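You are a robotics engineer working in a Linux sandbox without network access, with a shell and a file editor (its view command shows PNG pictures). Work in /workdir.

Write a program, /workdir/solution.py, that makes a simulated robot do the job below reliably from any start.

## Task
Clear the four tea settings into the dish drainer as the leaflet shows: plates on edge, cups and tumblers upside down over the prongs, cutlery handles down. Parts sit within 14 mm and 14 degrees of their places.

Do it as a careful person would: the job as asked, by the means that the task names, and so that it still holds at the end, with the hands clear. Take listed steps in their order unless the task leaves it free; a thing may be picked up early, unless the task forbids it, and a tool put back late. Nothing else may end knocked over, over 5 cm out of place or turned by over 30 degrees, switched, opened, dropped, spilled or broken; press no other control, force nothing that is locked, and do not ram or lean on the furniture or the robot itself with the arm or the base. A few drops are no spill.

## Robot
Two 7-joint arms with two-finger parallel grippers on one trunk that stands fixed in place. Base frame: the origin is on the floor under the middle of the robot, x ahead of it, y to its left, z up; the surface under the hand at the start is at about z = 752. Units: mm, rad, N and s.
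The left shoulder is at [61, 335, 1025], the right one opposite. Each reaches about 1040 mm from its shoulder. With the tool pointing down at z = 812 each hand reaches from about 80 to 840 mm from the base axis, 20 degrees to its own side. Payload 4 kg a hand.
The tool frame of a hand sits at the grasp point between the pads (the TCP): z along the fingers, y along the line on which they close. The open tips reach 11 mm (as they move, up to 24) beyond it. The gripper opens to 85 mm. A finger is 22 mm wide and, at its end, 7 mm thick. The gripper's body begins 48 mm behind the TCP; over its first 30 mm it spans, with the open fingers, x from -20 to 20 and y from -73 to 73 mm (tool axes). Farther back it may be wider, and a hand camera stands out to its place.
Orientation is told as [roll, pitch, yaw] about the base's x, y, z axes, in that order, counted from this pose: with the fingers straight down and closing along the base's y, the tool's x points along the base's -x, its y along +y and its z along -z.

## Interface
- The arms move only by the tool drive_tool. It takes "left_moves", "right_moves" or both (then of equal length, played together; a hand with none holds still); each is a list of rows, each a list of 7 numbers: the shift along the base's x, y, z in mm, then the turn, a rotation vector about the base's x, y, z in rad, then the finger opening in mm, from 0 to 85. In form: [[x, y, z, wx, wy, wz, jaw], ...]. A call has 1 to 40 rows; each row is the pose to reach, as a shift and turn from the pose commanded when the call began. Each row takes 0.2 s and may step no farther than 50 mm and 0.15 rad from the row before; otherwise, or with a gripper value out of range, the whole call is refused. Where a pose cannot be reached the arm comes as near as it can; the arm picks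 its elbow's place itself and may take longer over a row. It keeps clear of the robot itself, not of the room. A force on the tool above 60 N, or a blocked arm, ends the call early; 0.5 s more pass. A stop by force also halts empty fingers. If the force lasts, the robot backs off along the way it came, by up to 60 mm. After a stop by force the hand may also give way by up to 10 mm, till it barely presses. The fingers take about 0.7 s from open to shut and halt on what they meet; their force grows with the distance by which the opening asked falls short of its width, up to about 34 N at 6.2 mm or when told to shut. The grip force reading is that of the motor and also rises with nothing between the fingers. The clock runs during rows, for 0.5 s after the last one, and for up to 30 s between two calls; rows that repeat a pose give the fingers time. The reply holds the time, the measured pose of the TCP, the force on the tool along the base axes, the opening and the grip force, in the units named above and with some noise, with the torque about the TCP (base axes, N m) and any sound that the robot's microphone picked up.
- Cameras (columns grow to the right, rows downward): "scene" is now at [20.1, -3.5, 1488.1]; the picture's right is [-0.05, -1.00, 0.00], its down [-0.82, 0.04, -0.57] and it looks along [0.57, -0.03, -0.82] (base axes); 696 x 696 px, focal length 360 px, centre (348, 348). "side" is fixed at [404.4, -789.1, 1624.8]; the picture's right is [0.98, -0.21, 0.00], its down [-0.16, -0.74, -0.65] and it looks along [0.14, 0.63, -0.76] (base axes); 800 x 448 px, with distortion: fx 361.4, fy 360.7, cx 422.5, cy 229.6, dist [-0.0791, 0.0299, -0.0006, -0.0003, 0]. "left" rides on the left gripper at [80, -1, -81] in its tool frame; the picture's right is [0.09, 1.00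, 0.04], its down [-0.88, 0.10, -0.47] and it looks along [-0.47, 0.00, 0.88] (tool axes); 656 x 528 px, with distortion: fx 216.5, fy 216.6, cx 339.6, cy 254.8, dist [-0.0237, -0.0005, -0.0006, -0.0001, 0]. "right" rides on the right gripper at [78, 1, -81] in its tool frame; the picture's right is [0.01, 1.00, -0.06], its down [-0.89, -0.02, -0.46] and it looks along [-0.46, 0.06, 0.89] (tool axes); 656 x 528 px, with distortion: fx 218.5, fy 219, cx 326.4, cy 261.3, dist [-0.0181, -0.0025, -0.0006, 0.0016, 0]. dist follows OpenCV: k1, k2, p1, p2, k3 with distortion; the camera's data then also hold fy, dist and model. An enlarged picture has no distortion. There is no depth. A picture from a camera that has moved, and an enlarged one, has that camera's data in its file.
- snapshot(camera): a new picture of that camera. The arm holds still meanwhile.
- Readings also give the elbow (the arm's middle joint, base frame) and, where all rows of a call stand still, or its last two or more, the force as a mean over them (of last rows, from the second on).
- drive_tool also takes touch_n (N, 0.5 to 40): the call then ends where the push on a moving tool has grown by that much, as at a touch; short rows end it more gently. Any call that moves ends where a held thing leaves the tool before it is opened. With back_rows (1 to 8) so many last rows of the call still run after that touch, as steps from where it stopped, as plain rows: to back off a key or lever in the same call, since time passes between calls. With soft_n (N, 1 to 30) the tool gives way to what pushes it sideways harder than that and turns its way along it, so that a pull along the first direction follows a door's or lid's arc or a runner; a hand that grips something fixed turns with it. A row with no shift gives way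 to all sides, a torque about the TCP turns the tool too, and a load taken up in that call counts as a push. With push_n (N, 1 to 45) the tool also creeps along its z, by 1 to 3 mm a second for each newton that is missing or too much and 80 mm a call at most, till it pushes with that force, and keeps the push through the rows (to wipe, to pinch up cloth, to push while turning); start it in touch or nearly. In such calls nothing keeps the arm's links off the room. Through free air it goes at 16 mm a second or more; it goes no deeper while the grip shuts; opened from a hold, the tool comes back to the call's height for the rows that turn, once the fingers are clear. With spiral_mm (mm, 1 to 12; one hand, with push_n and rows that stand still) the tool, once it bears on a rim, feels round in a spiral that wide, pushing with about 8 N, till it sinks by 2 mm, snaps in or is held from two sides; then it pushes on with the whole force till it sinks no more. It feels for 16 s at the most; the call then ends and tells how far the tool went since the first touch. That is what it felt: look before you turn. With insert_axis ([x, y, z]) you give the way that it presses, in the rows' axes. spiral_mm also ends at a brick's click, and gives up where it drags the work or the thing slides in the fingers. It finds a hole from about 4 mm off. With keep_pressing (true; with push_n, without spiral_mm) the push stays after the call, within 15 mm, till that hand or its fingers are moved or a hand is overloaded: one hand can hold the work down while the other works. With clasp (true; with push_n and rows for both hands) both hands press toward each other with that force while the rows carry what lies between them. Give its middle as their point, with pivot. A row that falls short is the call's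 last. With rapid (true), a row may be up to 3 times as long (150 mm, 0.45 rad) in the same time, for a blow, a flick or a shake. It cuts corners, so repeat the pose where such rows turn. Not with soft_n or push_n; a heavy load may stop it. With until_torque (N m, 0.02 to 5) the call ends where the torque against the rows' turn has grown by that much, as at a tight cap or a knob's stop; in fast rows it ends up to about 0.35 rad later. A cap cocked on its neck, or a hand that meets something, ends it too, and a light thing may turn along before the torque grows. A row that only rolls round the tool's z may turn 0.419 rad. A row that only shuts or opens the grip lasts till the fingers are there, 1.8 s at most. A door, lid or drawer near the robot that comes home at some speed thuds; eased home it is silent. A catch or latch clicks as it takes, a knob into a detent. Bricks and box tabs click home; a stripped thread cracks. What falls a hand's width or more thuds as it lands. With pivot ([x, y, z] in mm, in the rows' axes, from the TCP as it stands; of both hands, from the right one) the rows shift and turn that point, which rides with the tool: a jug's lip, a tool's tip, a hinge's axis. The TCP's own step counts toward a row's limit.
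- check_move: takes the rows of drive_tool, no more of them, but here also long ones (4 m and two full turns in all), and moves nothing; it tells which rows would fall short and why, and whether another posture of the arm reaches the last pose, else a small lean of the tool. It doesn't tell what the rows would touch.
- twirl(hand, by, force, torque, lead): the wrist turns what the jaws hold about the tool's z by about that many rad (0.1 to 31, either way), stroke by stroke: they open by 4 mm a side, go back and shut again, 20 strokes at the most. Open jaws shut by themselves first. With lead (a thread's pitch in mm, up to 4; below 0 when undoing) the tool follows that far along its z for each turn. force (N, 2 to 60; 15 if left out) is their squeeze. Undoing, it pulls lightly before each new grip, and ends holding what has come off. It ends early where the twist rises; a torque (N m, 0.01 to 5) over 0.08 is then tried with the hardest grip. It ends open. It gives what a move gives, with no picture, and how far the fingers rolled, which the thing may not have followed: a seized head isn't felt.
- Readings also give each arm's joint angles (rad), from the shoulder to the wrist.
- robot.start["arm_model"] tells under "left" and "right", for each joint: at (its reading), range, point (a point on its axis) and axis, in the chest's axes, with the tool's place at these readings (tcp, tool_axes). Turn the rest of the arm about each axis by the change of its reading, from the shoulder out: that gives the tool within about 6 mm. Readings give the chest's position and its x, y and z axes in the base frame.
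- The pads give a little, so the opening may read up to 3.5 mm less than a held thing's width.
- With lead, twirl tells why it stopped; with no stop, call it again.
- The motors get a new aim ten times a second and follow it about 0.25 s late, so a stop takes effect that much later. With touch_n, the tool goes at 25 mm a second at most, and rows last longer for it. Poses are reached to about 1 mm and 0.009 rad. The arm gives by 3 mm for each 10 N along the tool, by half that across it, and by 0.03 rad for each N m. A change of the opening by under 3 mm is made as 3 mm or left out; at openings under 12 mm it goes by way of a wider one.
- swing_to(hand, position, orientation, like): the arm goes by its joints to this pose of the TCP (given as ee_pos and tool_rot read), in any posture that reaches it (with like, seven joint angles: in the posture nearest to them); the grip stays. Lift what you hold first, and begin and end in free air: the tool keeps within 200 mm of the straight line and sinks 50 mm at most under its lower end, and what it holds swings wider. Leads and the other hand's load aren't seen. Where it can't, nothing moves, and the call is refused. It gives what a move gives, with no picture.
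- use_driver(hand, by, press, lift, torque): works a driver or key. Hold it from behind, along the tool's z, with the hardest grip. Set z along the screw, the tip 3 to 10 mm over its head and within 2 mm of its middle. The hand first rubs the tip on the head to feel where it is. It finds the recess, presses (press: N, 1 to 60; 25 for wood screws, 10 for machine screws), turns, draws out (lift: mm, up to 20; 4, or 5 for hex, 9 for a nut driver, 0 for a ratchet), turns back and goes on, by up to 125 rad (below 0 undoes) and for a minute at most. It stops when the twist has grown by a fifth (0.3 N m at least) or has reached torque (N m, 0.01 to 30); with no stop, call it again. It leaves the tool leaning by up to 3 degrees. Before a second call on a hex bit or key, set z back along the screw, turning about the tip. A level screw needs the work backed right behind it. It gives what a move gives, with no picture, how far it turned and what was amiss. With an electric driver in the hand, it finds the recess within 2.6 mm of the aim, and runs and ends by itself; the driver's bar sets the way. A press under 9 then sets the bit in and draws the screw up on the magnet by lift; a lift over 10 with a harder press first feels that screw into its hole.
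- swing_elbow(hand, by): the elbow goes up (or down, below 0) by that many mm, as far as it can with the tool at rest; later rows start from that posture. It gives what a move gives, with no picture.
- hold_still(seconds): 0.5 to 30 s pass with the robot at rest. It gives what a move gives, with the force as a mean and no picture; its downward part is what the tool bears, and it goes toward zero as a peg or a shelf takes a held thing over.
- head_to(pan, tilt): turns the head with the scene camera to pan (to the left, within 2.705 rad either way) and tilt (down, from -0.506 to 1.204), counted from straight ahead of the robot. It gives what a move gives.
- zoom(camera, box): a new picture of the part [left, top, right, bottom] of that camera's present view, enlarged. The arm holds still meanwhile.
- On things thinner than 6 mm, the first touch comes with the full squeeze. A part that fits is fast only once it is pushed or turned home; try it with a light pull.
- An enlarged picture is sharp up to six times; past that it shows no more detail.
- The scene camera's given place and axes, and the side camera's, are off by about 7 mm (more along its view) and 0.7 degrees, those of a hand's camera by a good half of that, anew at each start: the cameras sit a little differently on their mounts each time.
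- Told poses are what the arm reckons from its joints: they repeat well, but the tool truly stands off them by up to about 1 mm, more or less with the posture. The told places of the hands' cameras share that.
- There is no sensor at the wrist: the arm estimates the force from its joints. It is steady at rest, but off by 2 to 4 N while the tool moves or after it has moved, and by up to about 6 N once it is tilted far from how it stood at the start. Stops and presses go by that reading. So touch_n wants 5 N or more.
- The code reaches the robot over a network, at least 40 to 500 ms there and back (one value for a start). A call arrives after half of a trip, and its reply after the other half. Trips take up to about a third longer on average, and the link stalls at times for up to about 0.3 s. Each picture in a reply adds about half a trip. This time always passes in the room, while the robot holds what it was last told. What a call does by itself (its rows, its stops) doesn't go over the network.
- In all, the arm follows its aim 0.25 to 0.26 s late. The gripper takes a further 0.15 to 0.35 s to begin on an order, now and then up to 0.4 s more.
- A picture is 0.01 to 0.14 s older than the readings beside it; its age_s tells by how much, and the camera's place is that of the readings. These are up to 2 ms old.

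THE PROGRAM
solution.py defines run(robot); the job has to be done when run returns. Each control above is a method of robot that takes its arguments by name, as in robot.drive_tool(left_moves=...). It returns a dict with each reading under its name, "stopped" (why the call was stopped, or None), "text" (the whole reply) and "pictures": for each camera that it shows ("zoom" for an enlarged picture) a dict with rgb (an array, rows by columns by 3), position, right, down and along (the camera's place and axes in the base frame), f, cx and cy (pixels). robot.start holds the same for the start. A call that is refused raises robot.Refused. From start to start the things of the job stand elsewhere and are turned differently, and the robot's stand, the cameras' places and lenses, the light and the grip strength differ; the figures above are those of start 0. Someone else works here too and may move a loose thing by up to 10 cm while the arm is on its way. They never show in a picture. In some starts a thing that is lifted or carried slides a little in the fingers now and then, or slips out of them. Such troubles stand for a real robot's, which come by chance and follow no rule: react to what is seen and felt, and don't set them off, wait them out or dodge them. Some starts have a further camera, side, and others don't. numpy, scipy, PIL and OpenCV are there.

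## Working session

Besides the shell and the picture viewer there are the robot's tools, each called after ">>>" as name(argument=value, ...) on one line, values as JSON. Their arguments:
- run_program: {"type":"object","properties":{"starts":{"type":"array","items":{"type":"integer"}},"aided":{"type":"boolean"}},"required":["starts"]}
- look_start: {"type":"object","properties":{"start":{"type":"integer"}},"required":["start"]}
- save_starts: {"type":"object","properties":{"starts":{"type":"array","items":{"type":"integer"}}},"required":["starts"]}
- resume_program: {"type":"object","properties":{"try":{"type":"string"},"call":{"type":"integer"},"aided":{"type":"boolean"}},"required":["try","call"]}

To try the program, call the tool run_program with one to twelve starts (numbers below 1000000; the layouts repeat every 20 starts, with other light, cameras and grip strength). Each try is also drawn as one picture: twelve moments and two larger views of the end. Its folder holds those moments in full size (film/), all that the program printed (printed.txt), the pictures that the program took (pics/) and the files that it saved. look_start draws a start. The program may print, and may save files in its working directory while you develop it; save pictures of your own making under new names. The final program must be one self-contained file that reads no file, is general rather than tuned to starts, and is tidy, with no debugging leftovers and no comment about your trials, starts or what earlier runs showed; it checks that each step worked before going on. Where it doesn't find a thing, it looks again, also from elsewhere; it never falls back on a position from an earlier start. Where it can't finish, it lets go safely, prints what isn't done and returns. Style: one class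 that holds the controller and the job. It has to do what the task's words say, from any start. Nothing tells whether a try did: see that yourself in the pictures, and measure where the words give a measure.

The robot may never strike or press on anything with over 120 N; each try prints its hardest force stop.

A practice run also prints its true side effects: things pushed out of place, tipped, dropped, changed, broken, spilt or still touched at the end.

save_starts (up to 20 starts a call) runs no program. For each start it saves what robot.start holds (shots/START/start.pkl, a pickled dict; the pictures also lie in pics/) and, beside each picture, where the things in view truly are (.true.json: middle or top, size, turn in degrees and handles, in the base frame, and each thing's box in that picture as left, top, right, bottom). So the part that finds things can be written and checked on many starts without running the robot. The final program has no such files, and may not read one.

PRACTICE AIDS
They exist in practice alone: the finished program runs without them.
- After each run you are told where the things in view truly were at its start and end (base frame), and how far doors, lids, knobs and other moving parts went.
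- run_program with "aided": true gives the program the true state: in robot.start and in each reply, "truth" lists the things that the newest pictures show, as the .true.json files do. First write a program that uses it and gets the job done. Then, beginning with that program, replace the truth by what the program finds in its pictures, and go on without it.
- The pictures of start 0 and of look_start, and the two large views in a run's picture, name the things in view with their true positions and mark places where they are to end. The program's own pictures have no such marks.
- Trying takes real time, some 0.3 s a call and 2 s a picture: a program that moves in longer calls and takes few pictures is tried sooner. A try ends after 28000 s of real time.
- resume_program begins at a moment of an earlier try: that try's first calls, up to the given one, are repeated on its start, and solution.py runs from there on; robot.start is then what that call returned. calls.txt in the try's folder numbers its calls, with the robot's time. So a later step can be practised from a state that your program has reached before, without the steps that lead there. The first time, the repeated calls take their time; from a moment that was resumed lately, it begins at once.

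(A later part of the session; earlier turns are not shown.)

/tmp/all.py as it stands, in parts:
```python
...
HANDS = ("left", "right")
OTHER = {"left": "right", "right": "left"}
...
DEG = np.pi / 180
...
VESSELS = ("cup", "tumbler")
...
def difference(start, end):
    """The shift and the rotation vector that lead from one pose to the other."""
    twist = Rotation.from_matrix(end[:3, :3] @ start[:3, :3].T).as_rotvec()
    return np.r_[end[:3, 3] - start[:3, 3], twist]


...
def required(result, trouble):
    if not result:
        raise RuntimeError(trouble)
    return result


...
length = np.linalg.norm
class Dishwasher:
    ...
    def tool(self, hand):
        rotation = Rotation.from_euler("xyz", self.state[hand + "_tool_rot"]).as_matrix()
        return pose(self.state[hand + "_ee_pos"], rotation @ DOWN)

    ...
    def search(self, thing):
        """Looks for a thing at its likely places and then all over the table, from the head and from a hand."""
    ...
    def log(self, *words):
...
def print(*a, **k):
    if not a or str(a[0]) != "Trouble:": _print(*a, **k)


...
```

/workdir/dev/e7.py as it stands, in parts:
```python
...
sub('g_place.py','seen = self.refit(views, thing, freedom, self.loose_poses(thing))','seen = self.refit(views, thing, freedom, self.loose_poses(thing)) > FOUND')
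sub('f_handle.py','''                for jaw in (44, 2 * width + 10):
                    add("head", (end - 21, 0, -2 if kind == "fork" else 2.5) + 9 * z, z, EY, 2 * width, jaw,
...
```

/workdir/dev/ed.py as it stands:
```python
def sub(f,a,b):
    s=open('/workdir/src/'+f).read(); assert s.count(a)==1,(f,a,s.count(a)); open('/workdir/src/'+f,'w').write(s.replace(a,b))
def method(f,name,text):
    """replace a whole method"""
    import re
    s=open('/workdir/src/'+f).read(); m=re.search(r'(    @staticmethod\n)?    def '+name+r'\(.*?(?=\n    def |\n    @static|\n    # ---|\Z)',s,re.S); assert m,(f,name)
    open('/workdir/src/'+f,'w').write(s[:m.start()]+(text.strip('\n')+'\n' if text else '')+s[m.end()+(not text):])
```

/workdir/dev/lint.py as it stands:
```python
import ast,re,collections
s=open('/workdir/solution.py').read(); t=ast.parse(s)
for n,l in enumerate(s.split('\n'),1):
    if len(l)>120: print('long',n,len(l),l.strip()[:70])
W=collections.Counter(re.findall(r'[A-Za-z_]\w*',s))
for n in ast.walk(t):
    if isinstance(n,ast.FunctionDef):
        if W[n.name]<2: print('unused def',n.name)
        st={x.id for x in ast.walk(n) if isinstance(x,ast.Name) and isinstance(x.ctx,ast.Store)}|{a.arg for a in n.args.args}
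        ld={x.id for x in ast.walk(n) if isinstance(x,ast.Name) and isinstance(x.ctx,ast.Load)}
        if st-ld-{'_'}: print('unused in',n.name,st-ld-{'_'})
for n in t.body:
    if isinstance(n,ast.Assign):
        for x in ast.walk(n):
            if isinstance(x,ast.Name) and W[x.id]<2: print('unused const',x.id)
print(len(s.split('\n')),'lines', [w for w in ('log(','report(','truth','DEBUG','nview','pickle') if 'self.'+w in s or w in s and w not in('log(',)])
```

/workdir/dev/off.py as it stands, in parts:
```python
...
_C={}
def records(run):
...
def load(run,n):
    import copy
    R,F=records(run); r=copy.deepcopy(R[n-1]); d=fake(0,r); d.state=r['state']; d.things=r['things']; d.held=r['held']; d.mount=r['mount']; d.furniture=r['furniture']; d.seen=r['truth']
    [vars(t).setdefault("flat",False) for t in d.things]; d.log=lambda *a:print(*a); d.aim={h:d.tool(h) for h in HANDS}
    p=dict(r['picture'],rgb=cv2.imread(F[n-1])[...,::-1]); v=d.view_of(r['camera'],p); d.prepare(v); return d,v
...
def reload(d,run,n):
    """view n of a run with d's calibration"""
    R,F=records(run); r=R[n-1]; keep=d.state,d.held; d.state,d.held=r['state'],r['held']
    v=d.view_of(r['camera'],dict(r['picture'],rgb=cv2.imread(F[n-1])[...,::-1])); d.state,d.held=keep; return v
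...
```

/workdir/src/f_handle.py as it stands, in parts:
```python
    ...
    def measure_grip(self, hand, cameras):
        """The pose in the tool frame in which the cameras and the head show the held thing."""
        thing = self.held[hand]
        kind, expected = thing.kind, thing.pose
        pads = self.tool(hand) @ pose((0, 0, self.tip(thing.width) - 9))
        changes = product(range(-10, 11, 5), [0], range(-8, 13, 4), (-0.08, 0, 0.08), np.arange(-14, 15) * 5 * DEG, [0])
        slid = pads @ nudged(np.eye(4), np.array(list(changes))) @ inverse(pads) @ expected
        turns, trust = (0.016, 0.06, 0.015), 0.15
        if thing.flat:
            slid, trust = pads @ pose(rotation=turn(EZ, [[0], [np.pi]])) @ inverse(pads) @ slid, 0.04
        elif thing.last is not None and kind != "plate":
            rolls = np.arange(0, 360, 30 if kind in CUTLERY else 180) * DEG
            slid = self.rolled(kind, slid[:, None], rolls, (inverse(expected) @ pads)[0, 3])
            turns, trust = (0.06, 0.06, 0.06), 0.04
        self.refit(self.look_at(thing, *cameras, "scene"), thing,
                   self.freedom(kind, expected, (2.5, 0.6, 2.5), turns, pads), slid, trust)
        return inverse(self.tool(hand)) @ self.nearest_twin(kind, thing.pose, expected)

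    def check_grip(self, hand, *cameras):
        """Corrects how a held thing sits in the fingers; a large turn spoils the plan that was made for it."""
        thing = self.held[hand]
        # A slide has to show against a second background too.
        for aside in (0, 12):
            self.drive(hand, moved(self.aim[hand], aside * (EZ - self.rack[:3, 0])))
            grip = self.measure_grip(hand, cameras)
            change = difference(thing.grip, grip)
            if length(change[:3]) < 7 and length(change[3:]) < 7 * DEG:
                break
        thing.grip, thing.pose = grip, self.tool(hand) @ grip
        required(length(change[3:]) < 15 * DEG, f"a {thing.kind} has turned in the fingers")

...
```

View /workdir/dev/m.png

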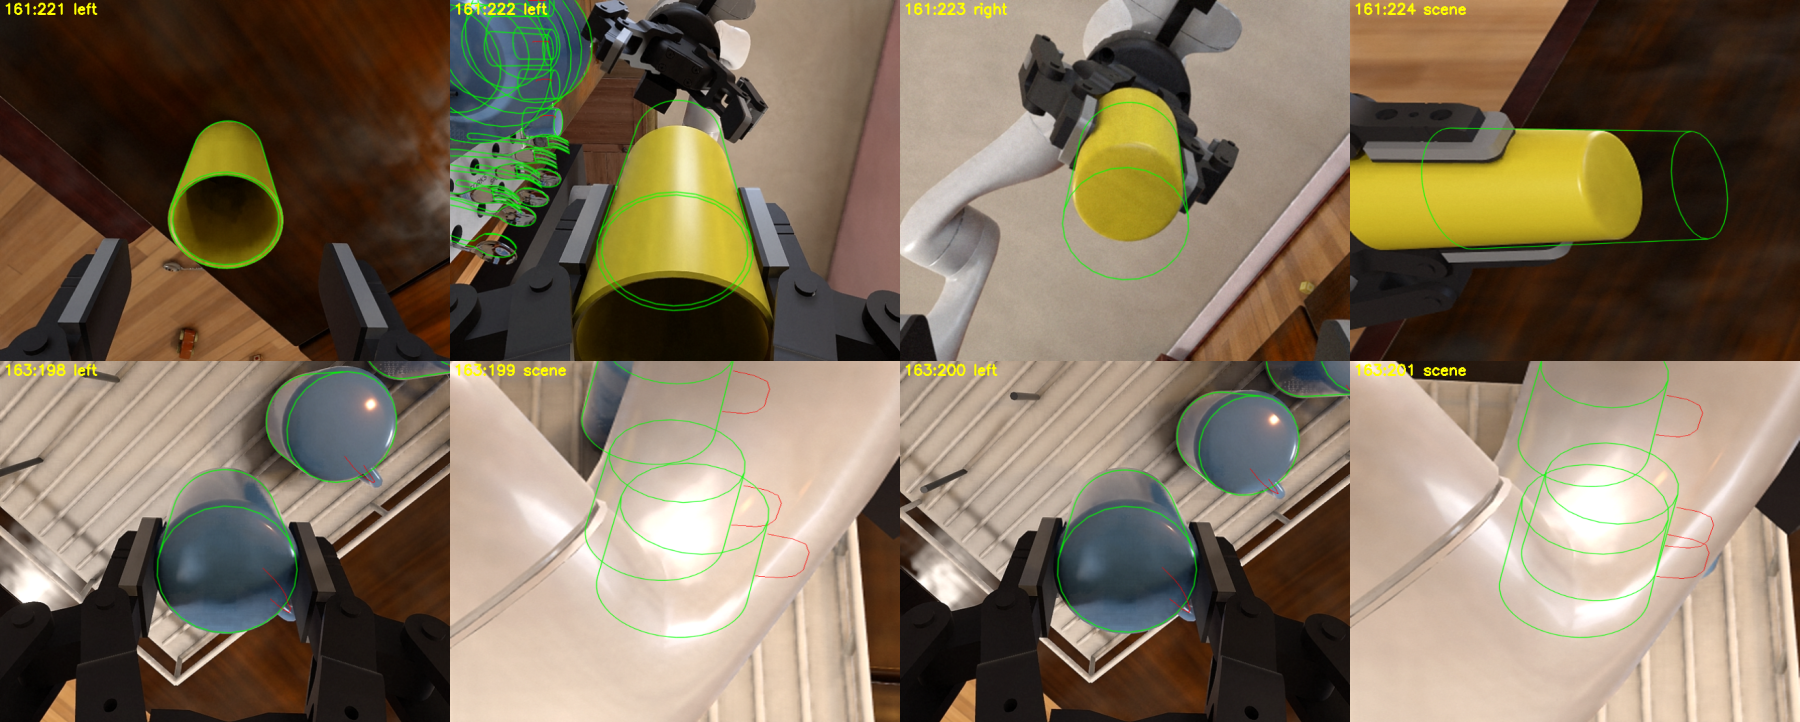

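```bash
cd /workdir/dev && export OMP_NUM_THREADS=1 OPENBLAS_NUM_THREADS=1 && python3 - <<'EOF'
from ed import *
sub('f_handle.py','''        changes = product(range(-10, 11, 5), [0], range(-8, 13, 4), (-0.08, 0, 0.08), np.arange(-14, 15) * 5 * DEG, [0])
''','''        depths = range(-36 if kind in VESSELS else -8, 13, 4)
        changes = product(range(-10, 11, 5), [0], depths, (-0.08, 0, 0.08), np.arange(-14, 15) * 5 * DEG, [0])
''')
sub('f_handle.py','''a large turn spoils the plan''','''a large slide spoils the plan''')
sub('f_handle.py','''required(length(change[3:]) < 15 * DEG, f"a {thing.kind} has turned in the fingers")''','''required(length(change[:3]) < 22 and length(change[3:]) < 15 * DEG, f"a {thing.kind} has slid in the fingers")''')
EOF
cat > t42.py <<'EOF'
# replay all in-hand vessel fits of a batch
from off import *
import re,off
def one(run):
    out=[]; R,F=records(run); cnt=0
    for l in open(f'/workdir/runs/{run}/log.txt'):
        m=re.search(r'v(\d+) FIT (cup|tumbler)',l)
        if not m: continue
        n=int(m[1]); hands=[h for h in HANDS if R[n-1]['held'][h]]
        if not hands: continue
        k=3 if R[n-3]['camera']==hands[0] and R[n-2]['camera']==OTHER[hands[0]] else 2
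        d,v=load(run,n); vs=[reload(d,run,n-j) for j in range(k-1,0,-1)]+[v]; t=d.held[hands[0]]; t.pose=d.tool(hands[0])@t.grip; L=[]
        d.look_at=lambda *a:vs; d.log=lambda *a:L.append(a[3]); g=d.measure_grip(hands[0],[]); c=difference(t.grip,g); cnt+=1
        if length(c[:3])>7 or length(c[3:])>7*DEG: out.append(f'v{n} {t.kind} {L[0]} {c[:3].round()} {(c[3:]/DEG).round()}')
    off._C.clear(); return run,cnt,out
from multiprocessing import Pool
for o in Pool(2).imap(one,[g.split('/')[-1] for g in sorted(glob.glob('/workdir/runs/'+sys.argv[1]))]): print(*o,flush=True)
EOF
timeout 560 python3 -W ignore t42.py '039_*'
```

```text
039_start160 15 ['v196 cup 0.66 [ 2. -1. -2.] [-0. -8. -0.]']
039_start161 19 ['v224 tumbler 0.66 [  0.  -0. -27.] [ 0. -0. -0.]', 'v227 tumbler 0.66 [  0.  -0. -27.] [ 0. -0. -0.]', 'v230 tumbler 0.67 [  0.  -0. -27.] [0. 0. 0.]']
039_start162 16 []
039_start163 21 ['v201 cup 0.39 [5. 1. 0.] [  5. -23.   0.]', 'v237 tumbler 0.75 [-0.  1. 10.] [-0.  0. -0.]', 'v240 tumbler 0.77 [-1.  1. 10.] [-0. -0.  0.]']
039_start164 16 []
039_start165 16 []
039_start166 16 ['v215 cup 0.49 [ 4.  1. -0.] [-0. -7. -0.]']
039_start167 16 []
039_start168 16 []
039_start169 16 []
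039_start180 16 []
039_start181 16 []
```

```bash
cd /workdir && grep -v "# DEBUG" src/c_see.py
```

```text
    # -------------------------------------------------------------------- pictures

    @staticmethod
    def told_pose(picture):
        rotation = np.column_stack([picture["right"], picture["down"], picture["along"]])
        return pose(picture["position"], Rotation.from_matrix(rotation).as_matrix())

    def view_of(self, camera, picture, told=None):
        told = self.told_pose(picture) if told is None else told
        return Record(camera=camera, rgb=picture["rgb"].astype(np.float32), told=told,
                      pose=told @ self.camera_error[camera], distortion=picture.get("dist", (0, 0, 0, 0, 0)),
                      focal=np.array([picture["f"], picture.get("fy", picture["f"])]),
                      centre=np.array([picture["cx"], picture["cy"]]) - 0.5, maps={},
                      arms=[self.body_balls(hand, self.joints(hand)[None], loaded=False) for hand in HANDS])

    @staticmethod
    def project(view, points):
        local = (points - view.pose[:3, 3]) @ view.pose[:3, :3]
        flat = np.clip(local[..., :2] / np.maximum(local[..., 2:], 1.0), -2, 2)
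        if any(view.distortion):
            k1, k2, p1, p2, k3 = view.distortion
            x, y = flat[..., 0], flat[..., 1]
            r = np.minimum(x * x + y * y, 3.5)
            gain = 1 + r * (k1 + r * (k2 + r * k3))
            flat = np.stack([x * gain + 2 * p1 * x * y + p2 * (r + 2 * x * x),
                             y * gain + 2 * p2 * x * y + p1 * (r + 2 * y * y)], -1)
        return flat * view.focal + view.centre

    @staticmethod
    def depth(view, points):
        return (points - view.pose[:3, 3]) @ view.pose[:3, 2]

    def sample(self, view, image, points):
        """The values that an image of this view has at a table of points."""
        pixels = self.project(view, points).astype(np.float32)
        return cv2.remap(image, pixels, None, cv2.INTER_LINEAR, borderMode=cv2.BORDER_REPLICATE)

    def zoom(self, camera, box):
        reply = self.robot.zoom(camera=camera, box=[int(edge) for edge in box])
        return self.view_of(camera, reply["pictures"]["zoom"])

    def look(self, camera, points=None, margin=0.0):
        """A new view: enlarged on the points and a margin round them, or else the whole picture."""
        if points is not None:
            told = self.tool(camera) @ self.mount[camera] if camera in HANDS else None
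            whole = self.view_of(camera, self.lens[camera], told)
            around = margin * np.r_[whole.pose[:3, :3].T, -whole.pose[:3, :3].T]
            pixels = self.project(whole, (np.reshape(points, (-1, 1, 3)) + around).reshape(-1, 3))
            size = np.array(whole.rgb.shape[1::-1])
            low, high = np.clip(pixels.min(0), 0, size), np.clip(pixels.max(0), 0, size)
            if (high - low).min() > 12:
                return self.zoom(camera, (*low, *high))
        self.lens[camera] = self.robot.snapshot(camera=camera)["pictures"][camera]
        return self.view_of(camera, self.lens[camera])

    def survey(self, gain):
        """A view of the whole table from the head, pieced together and so many times enlarged, with the arms aside."""
        for hand in self.inner_first():
            self.travel(self.aside.setdefault(hand, self.plan_parking(hand, PARKING[1])))
        view = self.view_of("scene", self.lens["scene"])
        height, width = view.rgb.shape[:2]
        side, top = width // gain, height // 2 - width // 4
        view.focal, view.centre = gain * view.focal, gain * (view.centre - (0, top))
        view.rgb, view.distortion = np.zeros((side * gain ** 2 // 2, side * gain ** 2, 3), np.uint8), ()
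        for x, y in product(side * np.arange(gain), top + side * np.arange(gain // 2)):
            self.paste(self.zoom("scene", (x, y, x + side, y + side)), view)
        return view

    @staticmethod
    def paste(part, whole):
        gain = whole.focal / part.focal
        cv2.warpAffine(part.rgb.astype(np.uint8), np.c_[np.diag(gain), whole.centre - gain * part.centre],
                       whole.rgb.shape[1::-1], whole.rgb, borderMode=cv2.BORDER_TRANSPARENT)

    @staticmethod
    def grid(frame, half_x, half_y, step):
        x, y = np.meshgrid(np.arange(-half_x, half_x + 1e-6, step), np.arange(-half_y, half_y + 1e-6, step))
        return carry(frame, np.stack([x, y, 0 * x], -1))

    # ------------------------------------------------------- finding the drainer

    @staticmethod
    def holes():
        return np.array([(u, v, HOLE_TOP) for v in HOLE_V.values() for u in HOLE_U])

    def darkness(self, view, grid, step):
        """How much darker a hole-sized disc is than the ring round it, at each point of a grid."""
        shade = np.log(self.sample(view, view.rgb, grid).mean(2) + 25)
        size = int(14 / step)
        apart = step * np.hypot(*np.ogrid[-size:size + 1, -size:size + 1])
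        disc, ring = (apart < 6.5).astype(np.float32), ((apart > 11) & (apart < 14)).astype(np.uint8)
        return cv2.erode(cv2.blur(shade, (3, 3)), ring) - cv2.filter2D(shade, -1, disc / disc.sum())

    def match_holes(self, view, frame, reach, angles):
        """The best match of the eight holes in a level plane: its strength, its angle and the holes' places."""
        step = 1.5
        grid = self.grid(frame, reach + 90, reach + 60, step)
        dark = np.clip(cv2.dilate(self.darkness(view, grid, step), np.ones((3, 3))), 0, 0.5)
        dark = cv2.GaussianBlur(dark, (0, 0), 1)
        matches = []
        for angle, size in product(angles, (0.95, 0.98, 1.01, 1.04)):
            pattern = size * (self.holes() - self.holes().mean(0)) @ turn(EZ, angle).T
            total = sum(np.roll(dark, -np.round(hole[1::-1] / step).astype(int), (0, 1)) for hole in pattern)
            best = np.unravel_index(np.argmax(total), total.shape)
            matches.append((total[best] / 8, angle, grid[best] + pattern @ frame[:3, :3].T))
        return max(matches, key=lambda match: match[0])

    def hole_middle(self, view, guess):
        """The middle of the round rim near the guess, or None where no whole rim shows."""
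        rays = np.array([heading(a) for a in np.arange(48) * 7.5 * DEG])
        radii = np.arange(4, 13.5, 0.1)
        for _ in range(2):
            shade = self.sample(view, view.rgb, guess + rays[:, None] * radii[:, None]).mean(2)
            rim = rays[:, :2] * radii[np.argmax(ndimage.gaussian_filter1d(shade, 3, order=1), 1), None]
            circle = least_squares(lambda c: length(rim - c[:2], axis=1) - c[2], (0, 0, HOLE_RADIUS),
                                   loss="cauchy", f_scale=0.4)
            guess = guess + np.r_[circle.x[:2], 0]
        whole = np.mean(np.abs(circle.fun) < 0.6) > 0.7 and abs(circle.x[2] - HOLE_RADIUS) < 1.2
        return guess if whole else None

    def sight_holes(self, view):
        """The holes of the cutlery block that a view shows, and their pixels."""
        frame = self.rack @ pose(self.scale * self.holes().mean(0))
        middles = [self.hole_middle(view, guess) for guess in self.match_holes(view, frame, 35, (0,))[2]]
        shown = [k for k, middle in enumerate(middles) if middle is not None]
        if len(shown) < 6:
            return []
        return [(view, self.holes()[shown], self.project(view, np.array([middles[k] for k in shown])))]

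    def adjust(self, sightings):
        """Fits the drainer's place and size, the cameras' mounting errors and the arms' offsets to the sightings."""
        cameras = list(self.camera_error)
        spread = np.r_[30, 30, 12, 0.1, 0.04, np.repeat([CAMERA_DOUBT[camera] + (1.0,) for camera in cameras], 3)]
        first = np.r_[self.rack[:3, 3], np.arctan2(self.rack[1, 0], self.rack[0, 0]), 1, np.zeros(27)]

        def misfit(x):
            values = first + x * spread
            self.rack, self.table, self.scale = pose(values[:3], turn(EZ, values[3])), values[2], values[4]
            errors, offsets = [0.15 * x], {}
            for camera, error in zip(cameras, values[5:].reshape(-1, 9)):
                self.camera_error[camera], offsets[camera] = nudged(np.eye(4), error[:6]), error[6:]
            for view, holes, pixels in sightings:
                view.pose = view.told @ self.camera_error[view.camera]
                points = carry(self.rack, self.scale * holes) + offsets[view.camera]
                distance = length(points.mean(0) - view.pose[:3, 3])
                errors.append(((self.project(view, points) - pixels) * distance / view.focal).ravel())
            return np.concatenate(errors)

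        errors = misfit(least_squares(misfit, np.zeros(len(first)), loss="soft_l1").x)
        return np.sqrt(np.mean(errors[len(first):] ** 2))

    def adjust_head(self, rough, fine):
        """Corrects the head's camera so that what it showed at the rough points comes to lie at the fine ones."""
        view = self.view_of("scene", self.lens["scene"])
        pixels = self.project(view, np.array(rough))

        def misfit(x):
            self.camera_error["scene"] = nudged(np.eye(4), x * np.repeat(CAMERA_DOUBT["scene"], 3))
            view.pose = view.told @ self.camera_error["scene"]
            return np.r_[0.3 * x, 2.5 * (self.project(view, np.array(fine)) - pixels).ravel()]

        misfit(least_squares(misfit, np.zeros(6), loss="soft_l1").x)

    def find_drainer(self):
        """Finds the drainer roughly, from the head, and returns the sighting."""
        frame = pose((480, 110, ROUGH_TABLE + HOLE_TOP), turn(EZ, -90 * DEG))
        for pan, reach in ((0.0, 190), (0.2, 300), (-0.2, 300)):
            self.state.update(self.robot.head_to(pan=pan, tilt=0.95))
            self.look("scene")
            view = self.look("scene", self.grid(frame, reach + 90, reach + 60, 30))
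            _, angle, holes = self.match_holes(view, frame, reach, np.arange(-30, 31, 2) * DEG)
            rotation = turn(EZ, angle - 90 * DEG)
            self.rack = pose(holes.mean(0) - rotation @ self.holes().mean(0), rotation)
            sightings = self.sight_holes(view)
            if sightings:
                self.adjust(sightings)
                return sightings
        raise RuntimeError("the dish drainer is not in sight")

    def viewpoint(self, hand, target, distance, rotation, sight=(0.0, -0.1)):
        """The tool pose with this rotation from which the hand's camera shows the target so far right and down."""
        return pose(target - rotation @ carry(self.mount[hand], distance * np.r_[sight, 1]), rotation)

    def calibrate(self):
        """Looks at the cutlery block from several sides with each hand."""
        sightings = self.find_drainer()
        for hand in HANDS:
            count = len(sightings)
            for spin, lean, bearing, distance in ((0, 25, 0, 300), (50, 38, -60, 230), (100, 12, 0, 210),
                                                  (150, 30, 40, 260), (100, 30, 0, 300), (20, 20, -30, 250)):
                if len(sightings) == count + 4:
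                    break
                target = carry(self.rack, self.scale * self.holes().mean(0))
                outward = unit((target - self.arm[hand].points[0]) * [1, 1, 0])
                ways, costs = [], []
                for more_spin, more_lean, part in product((0, -25, 25), (0, 10, 20), (1, 0.5, 0)):
                    hinge = np.cross(turn(EZ, SIDE[hand] * bearing * part * DEG) @ outward, EZ)
                    rotation = (turn(hinge, (lean + more_lean) * DEG)
                                @ turn(EZ, SIDE[hand] * (spin + more_spin) * DEG) @ DOWN)
                    ways.append([self.viewpoint(hand, target, distance, rotation)])
                    costs.append(abs(more_spin) / 25 + more_lean / 10 + 2 * (1 - part))
                low = self.hand_gap(hand, np.array(ways)[:, 0], self.jaw[hand], self.solids()) < 40
                plan = self.choose(hand, ways, np.where(low, np.inf, costs))
                if plan:
                    self.travel(plan)
                    self.drive(hand, self.aim[hand], rest=2)
                    sightings += self.sight_holes(self.look(hand, carry(self.rack, self.scale * self.holes()), 40))
                    self.adjust(sightings)
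            self.park(hand)
            if len(sightings) < count + 3:
                raise RuntimeError(f"the {hand} camera does not see the cutlery block")
        if self.adjust(sightings) > 1.0:
            raise RuntimeError("the views of the cutlery block do not agree")
        for view, holes, _ in sightings:
            between = carry(self.rack, self.scale * (holes + [14, 0, 0]))
            self.grey[view.camera] = np.median(self.sample(view, view.rgb, between[None])[0], 0)

    def find_leaflet(self):
        """Finds the bright card behind the drainer, so that the arms keep clear of it."""
        view = self.look("scene")
        shade = cv2.dilate(np.log(view.rgb.mean(2) + 25), np.ones((3, 3)))
        places = self.grid(pose(self.rack[:3, 3] + (270, -100, 0)), 110, 200, 8).reshape(-1, 1, 3)
        frames = pose(places, turn(EZ, np.arange(-21, 22, 3) * DEG) @ turn(EY, 30 * DEG)).reshape(-1, 4, 4)
        inside, outside = ([(0, y, margin) for y in range(-190, 191, 38)]
                           + [(0, y, z) for y in (margin - 210, 210 - margin) for z in (40, 80, 120, 160)]
                           for margin in (12, -12))
        bright, dark = (self.sample(view, shade, carry(frames, points)) for points in (inside, outside))
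        frame = frames[np.argmax(np.clip(bright - dark, 0, 0.6).mean(1))]
        self.furniture = [self.box(frame, (-8, -222, 0), (200, 222, 310))]
```

```bash
cd /workdir && cat final.sh && sh final.sh && python3 dev/lint.py && wc solution.py && grep -n -i "debug\|open(\|pickle\|truth" solution.py | head
```

```text
# builds the final program without debugging lines
cd /workdir
python3 - <<'P'
import glob
parts=[''.join(l for l in open(f) if '# DEBUG' not in l).strip('\n') for f in sorted(glob.glob('src/[a-y]_*.py'))]
open('solution.py','w').write('\n\n'.join(parts)+'\n\n\ndef run(robot):\n    Dishwasher(robot).clear_table()\n')
P
unused def __init__
1902 lines []
  1901  13138 108311 solution.py
```

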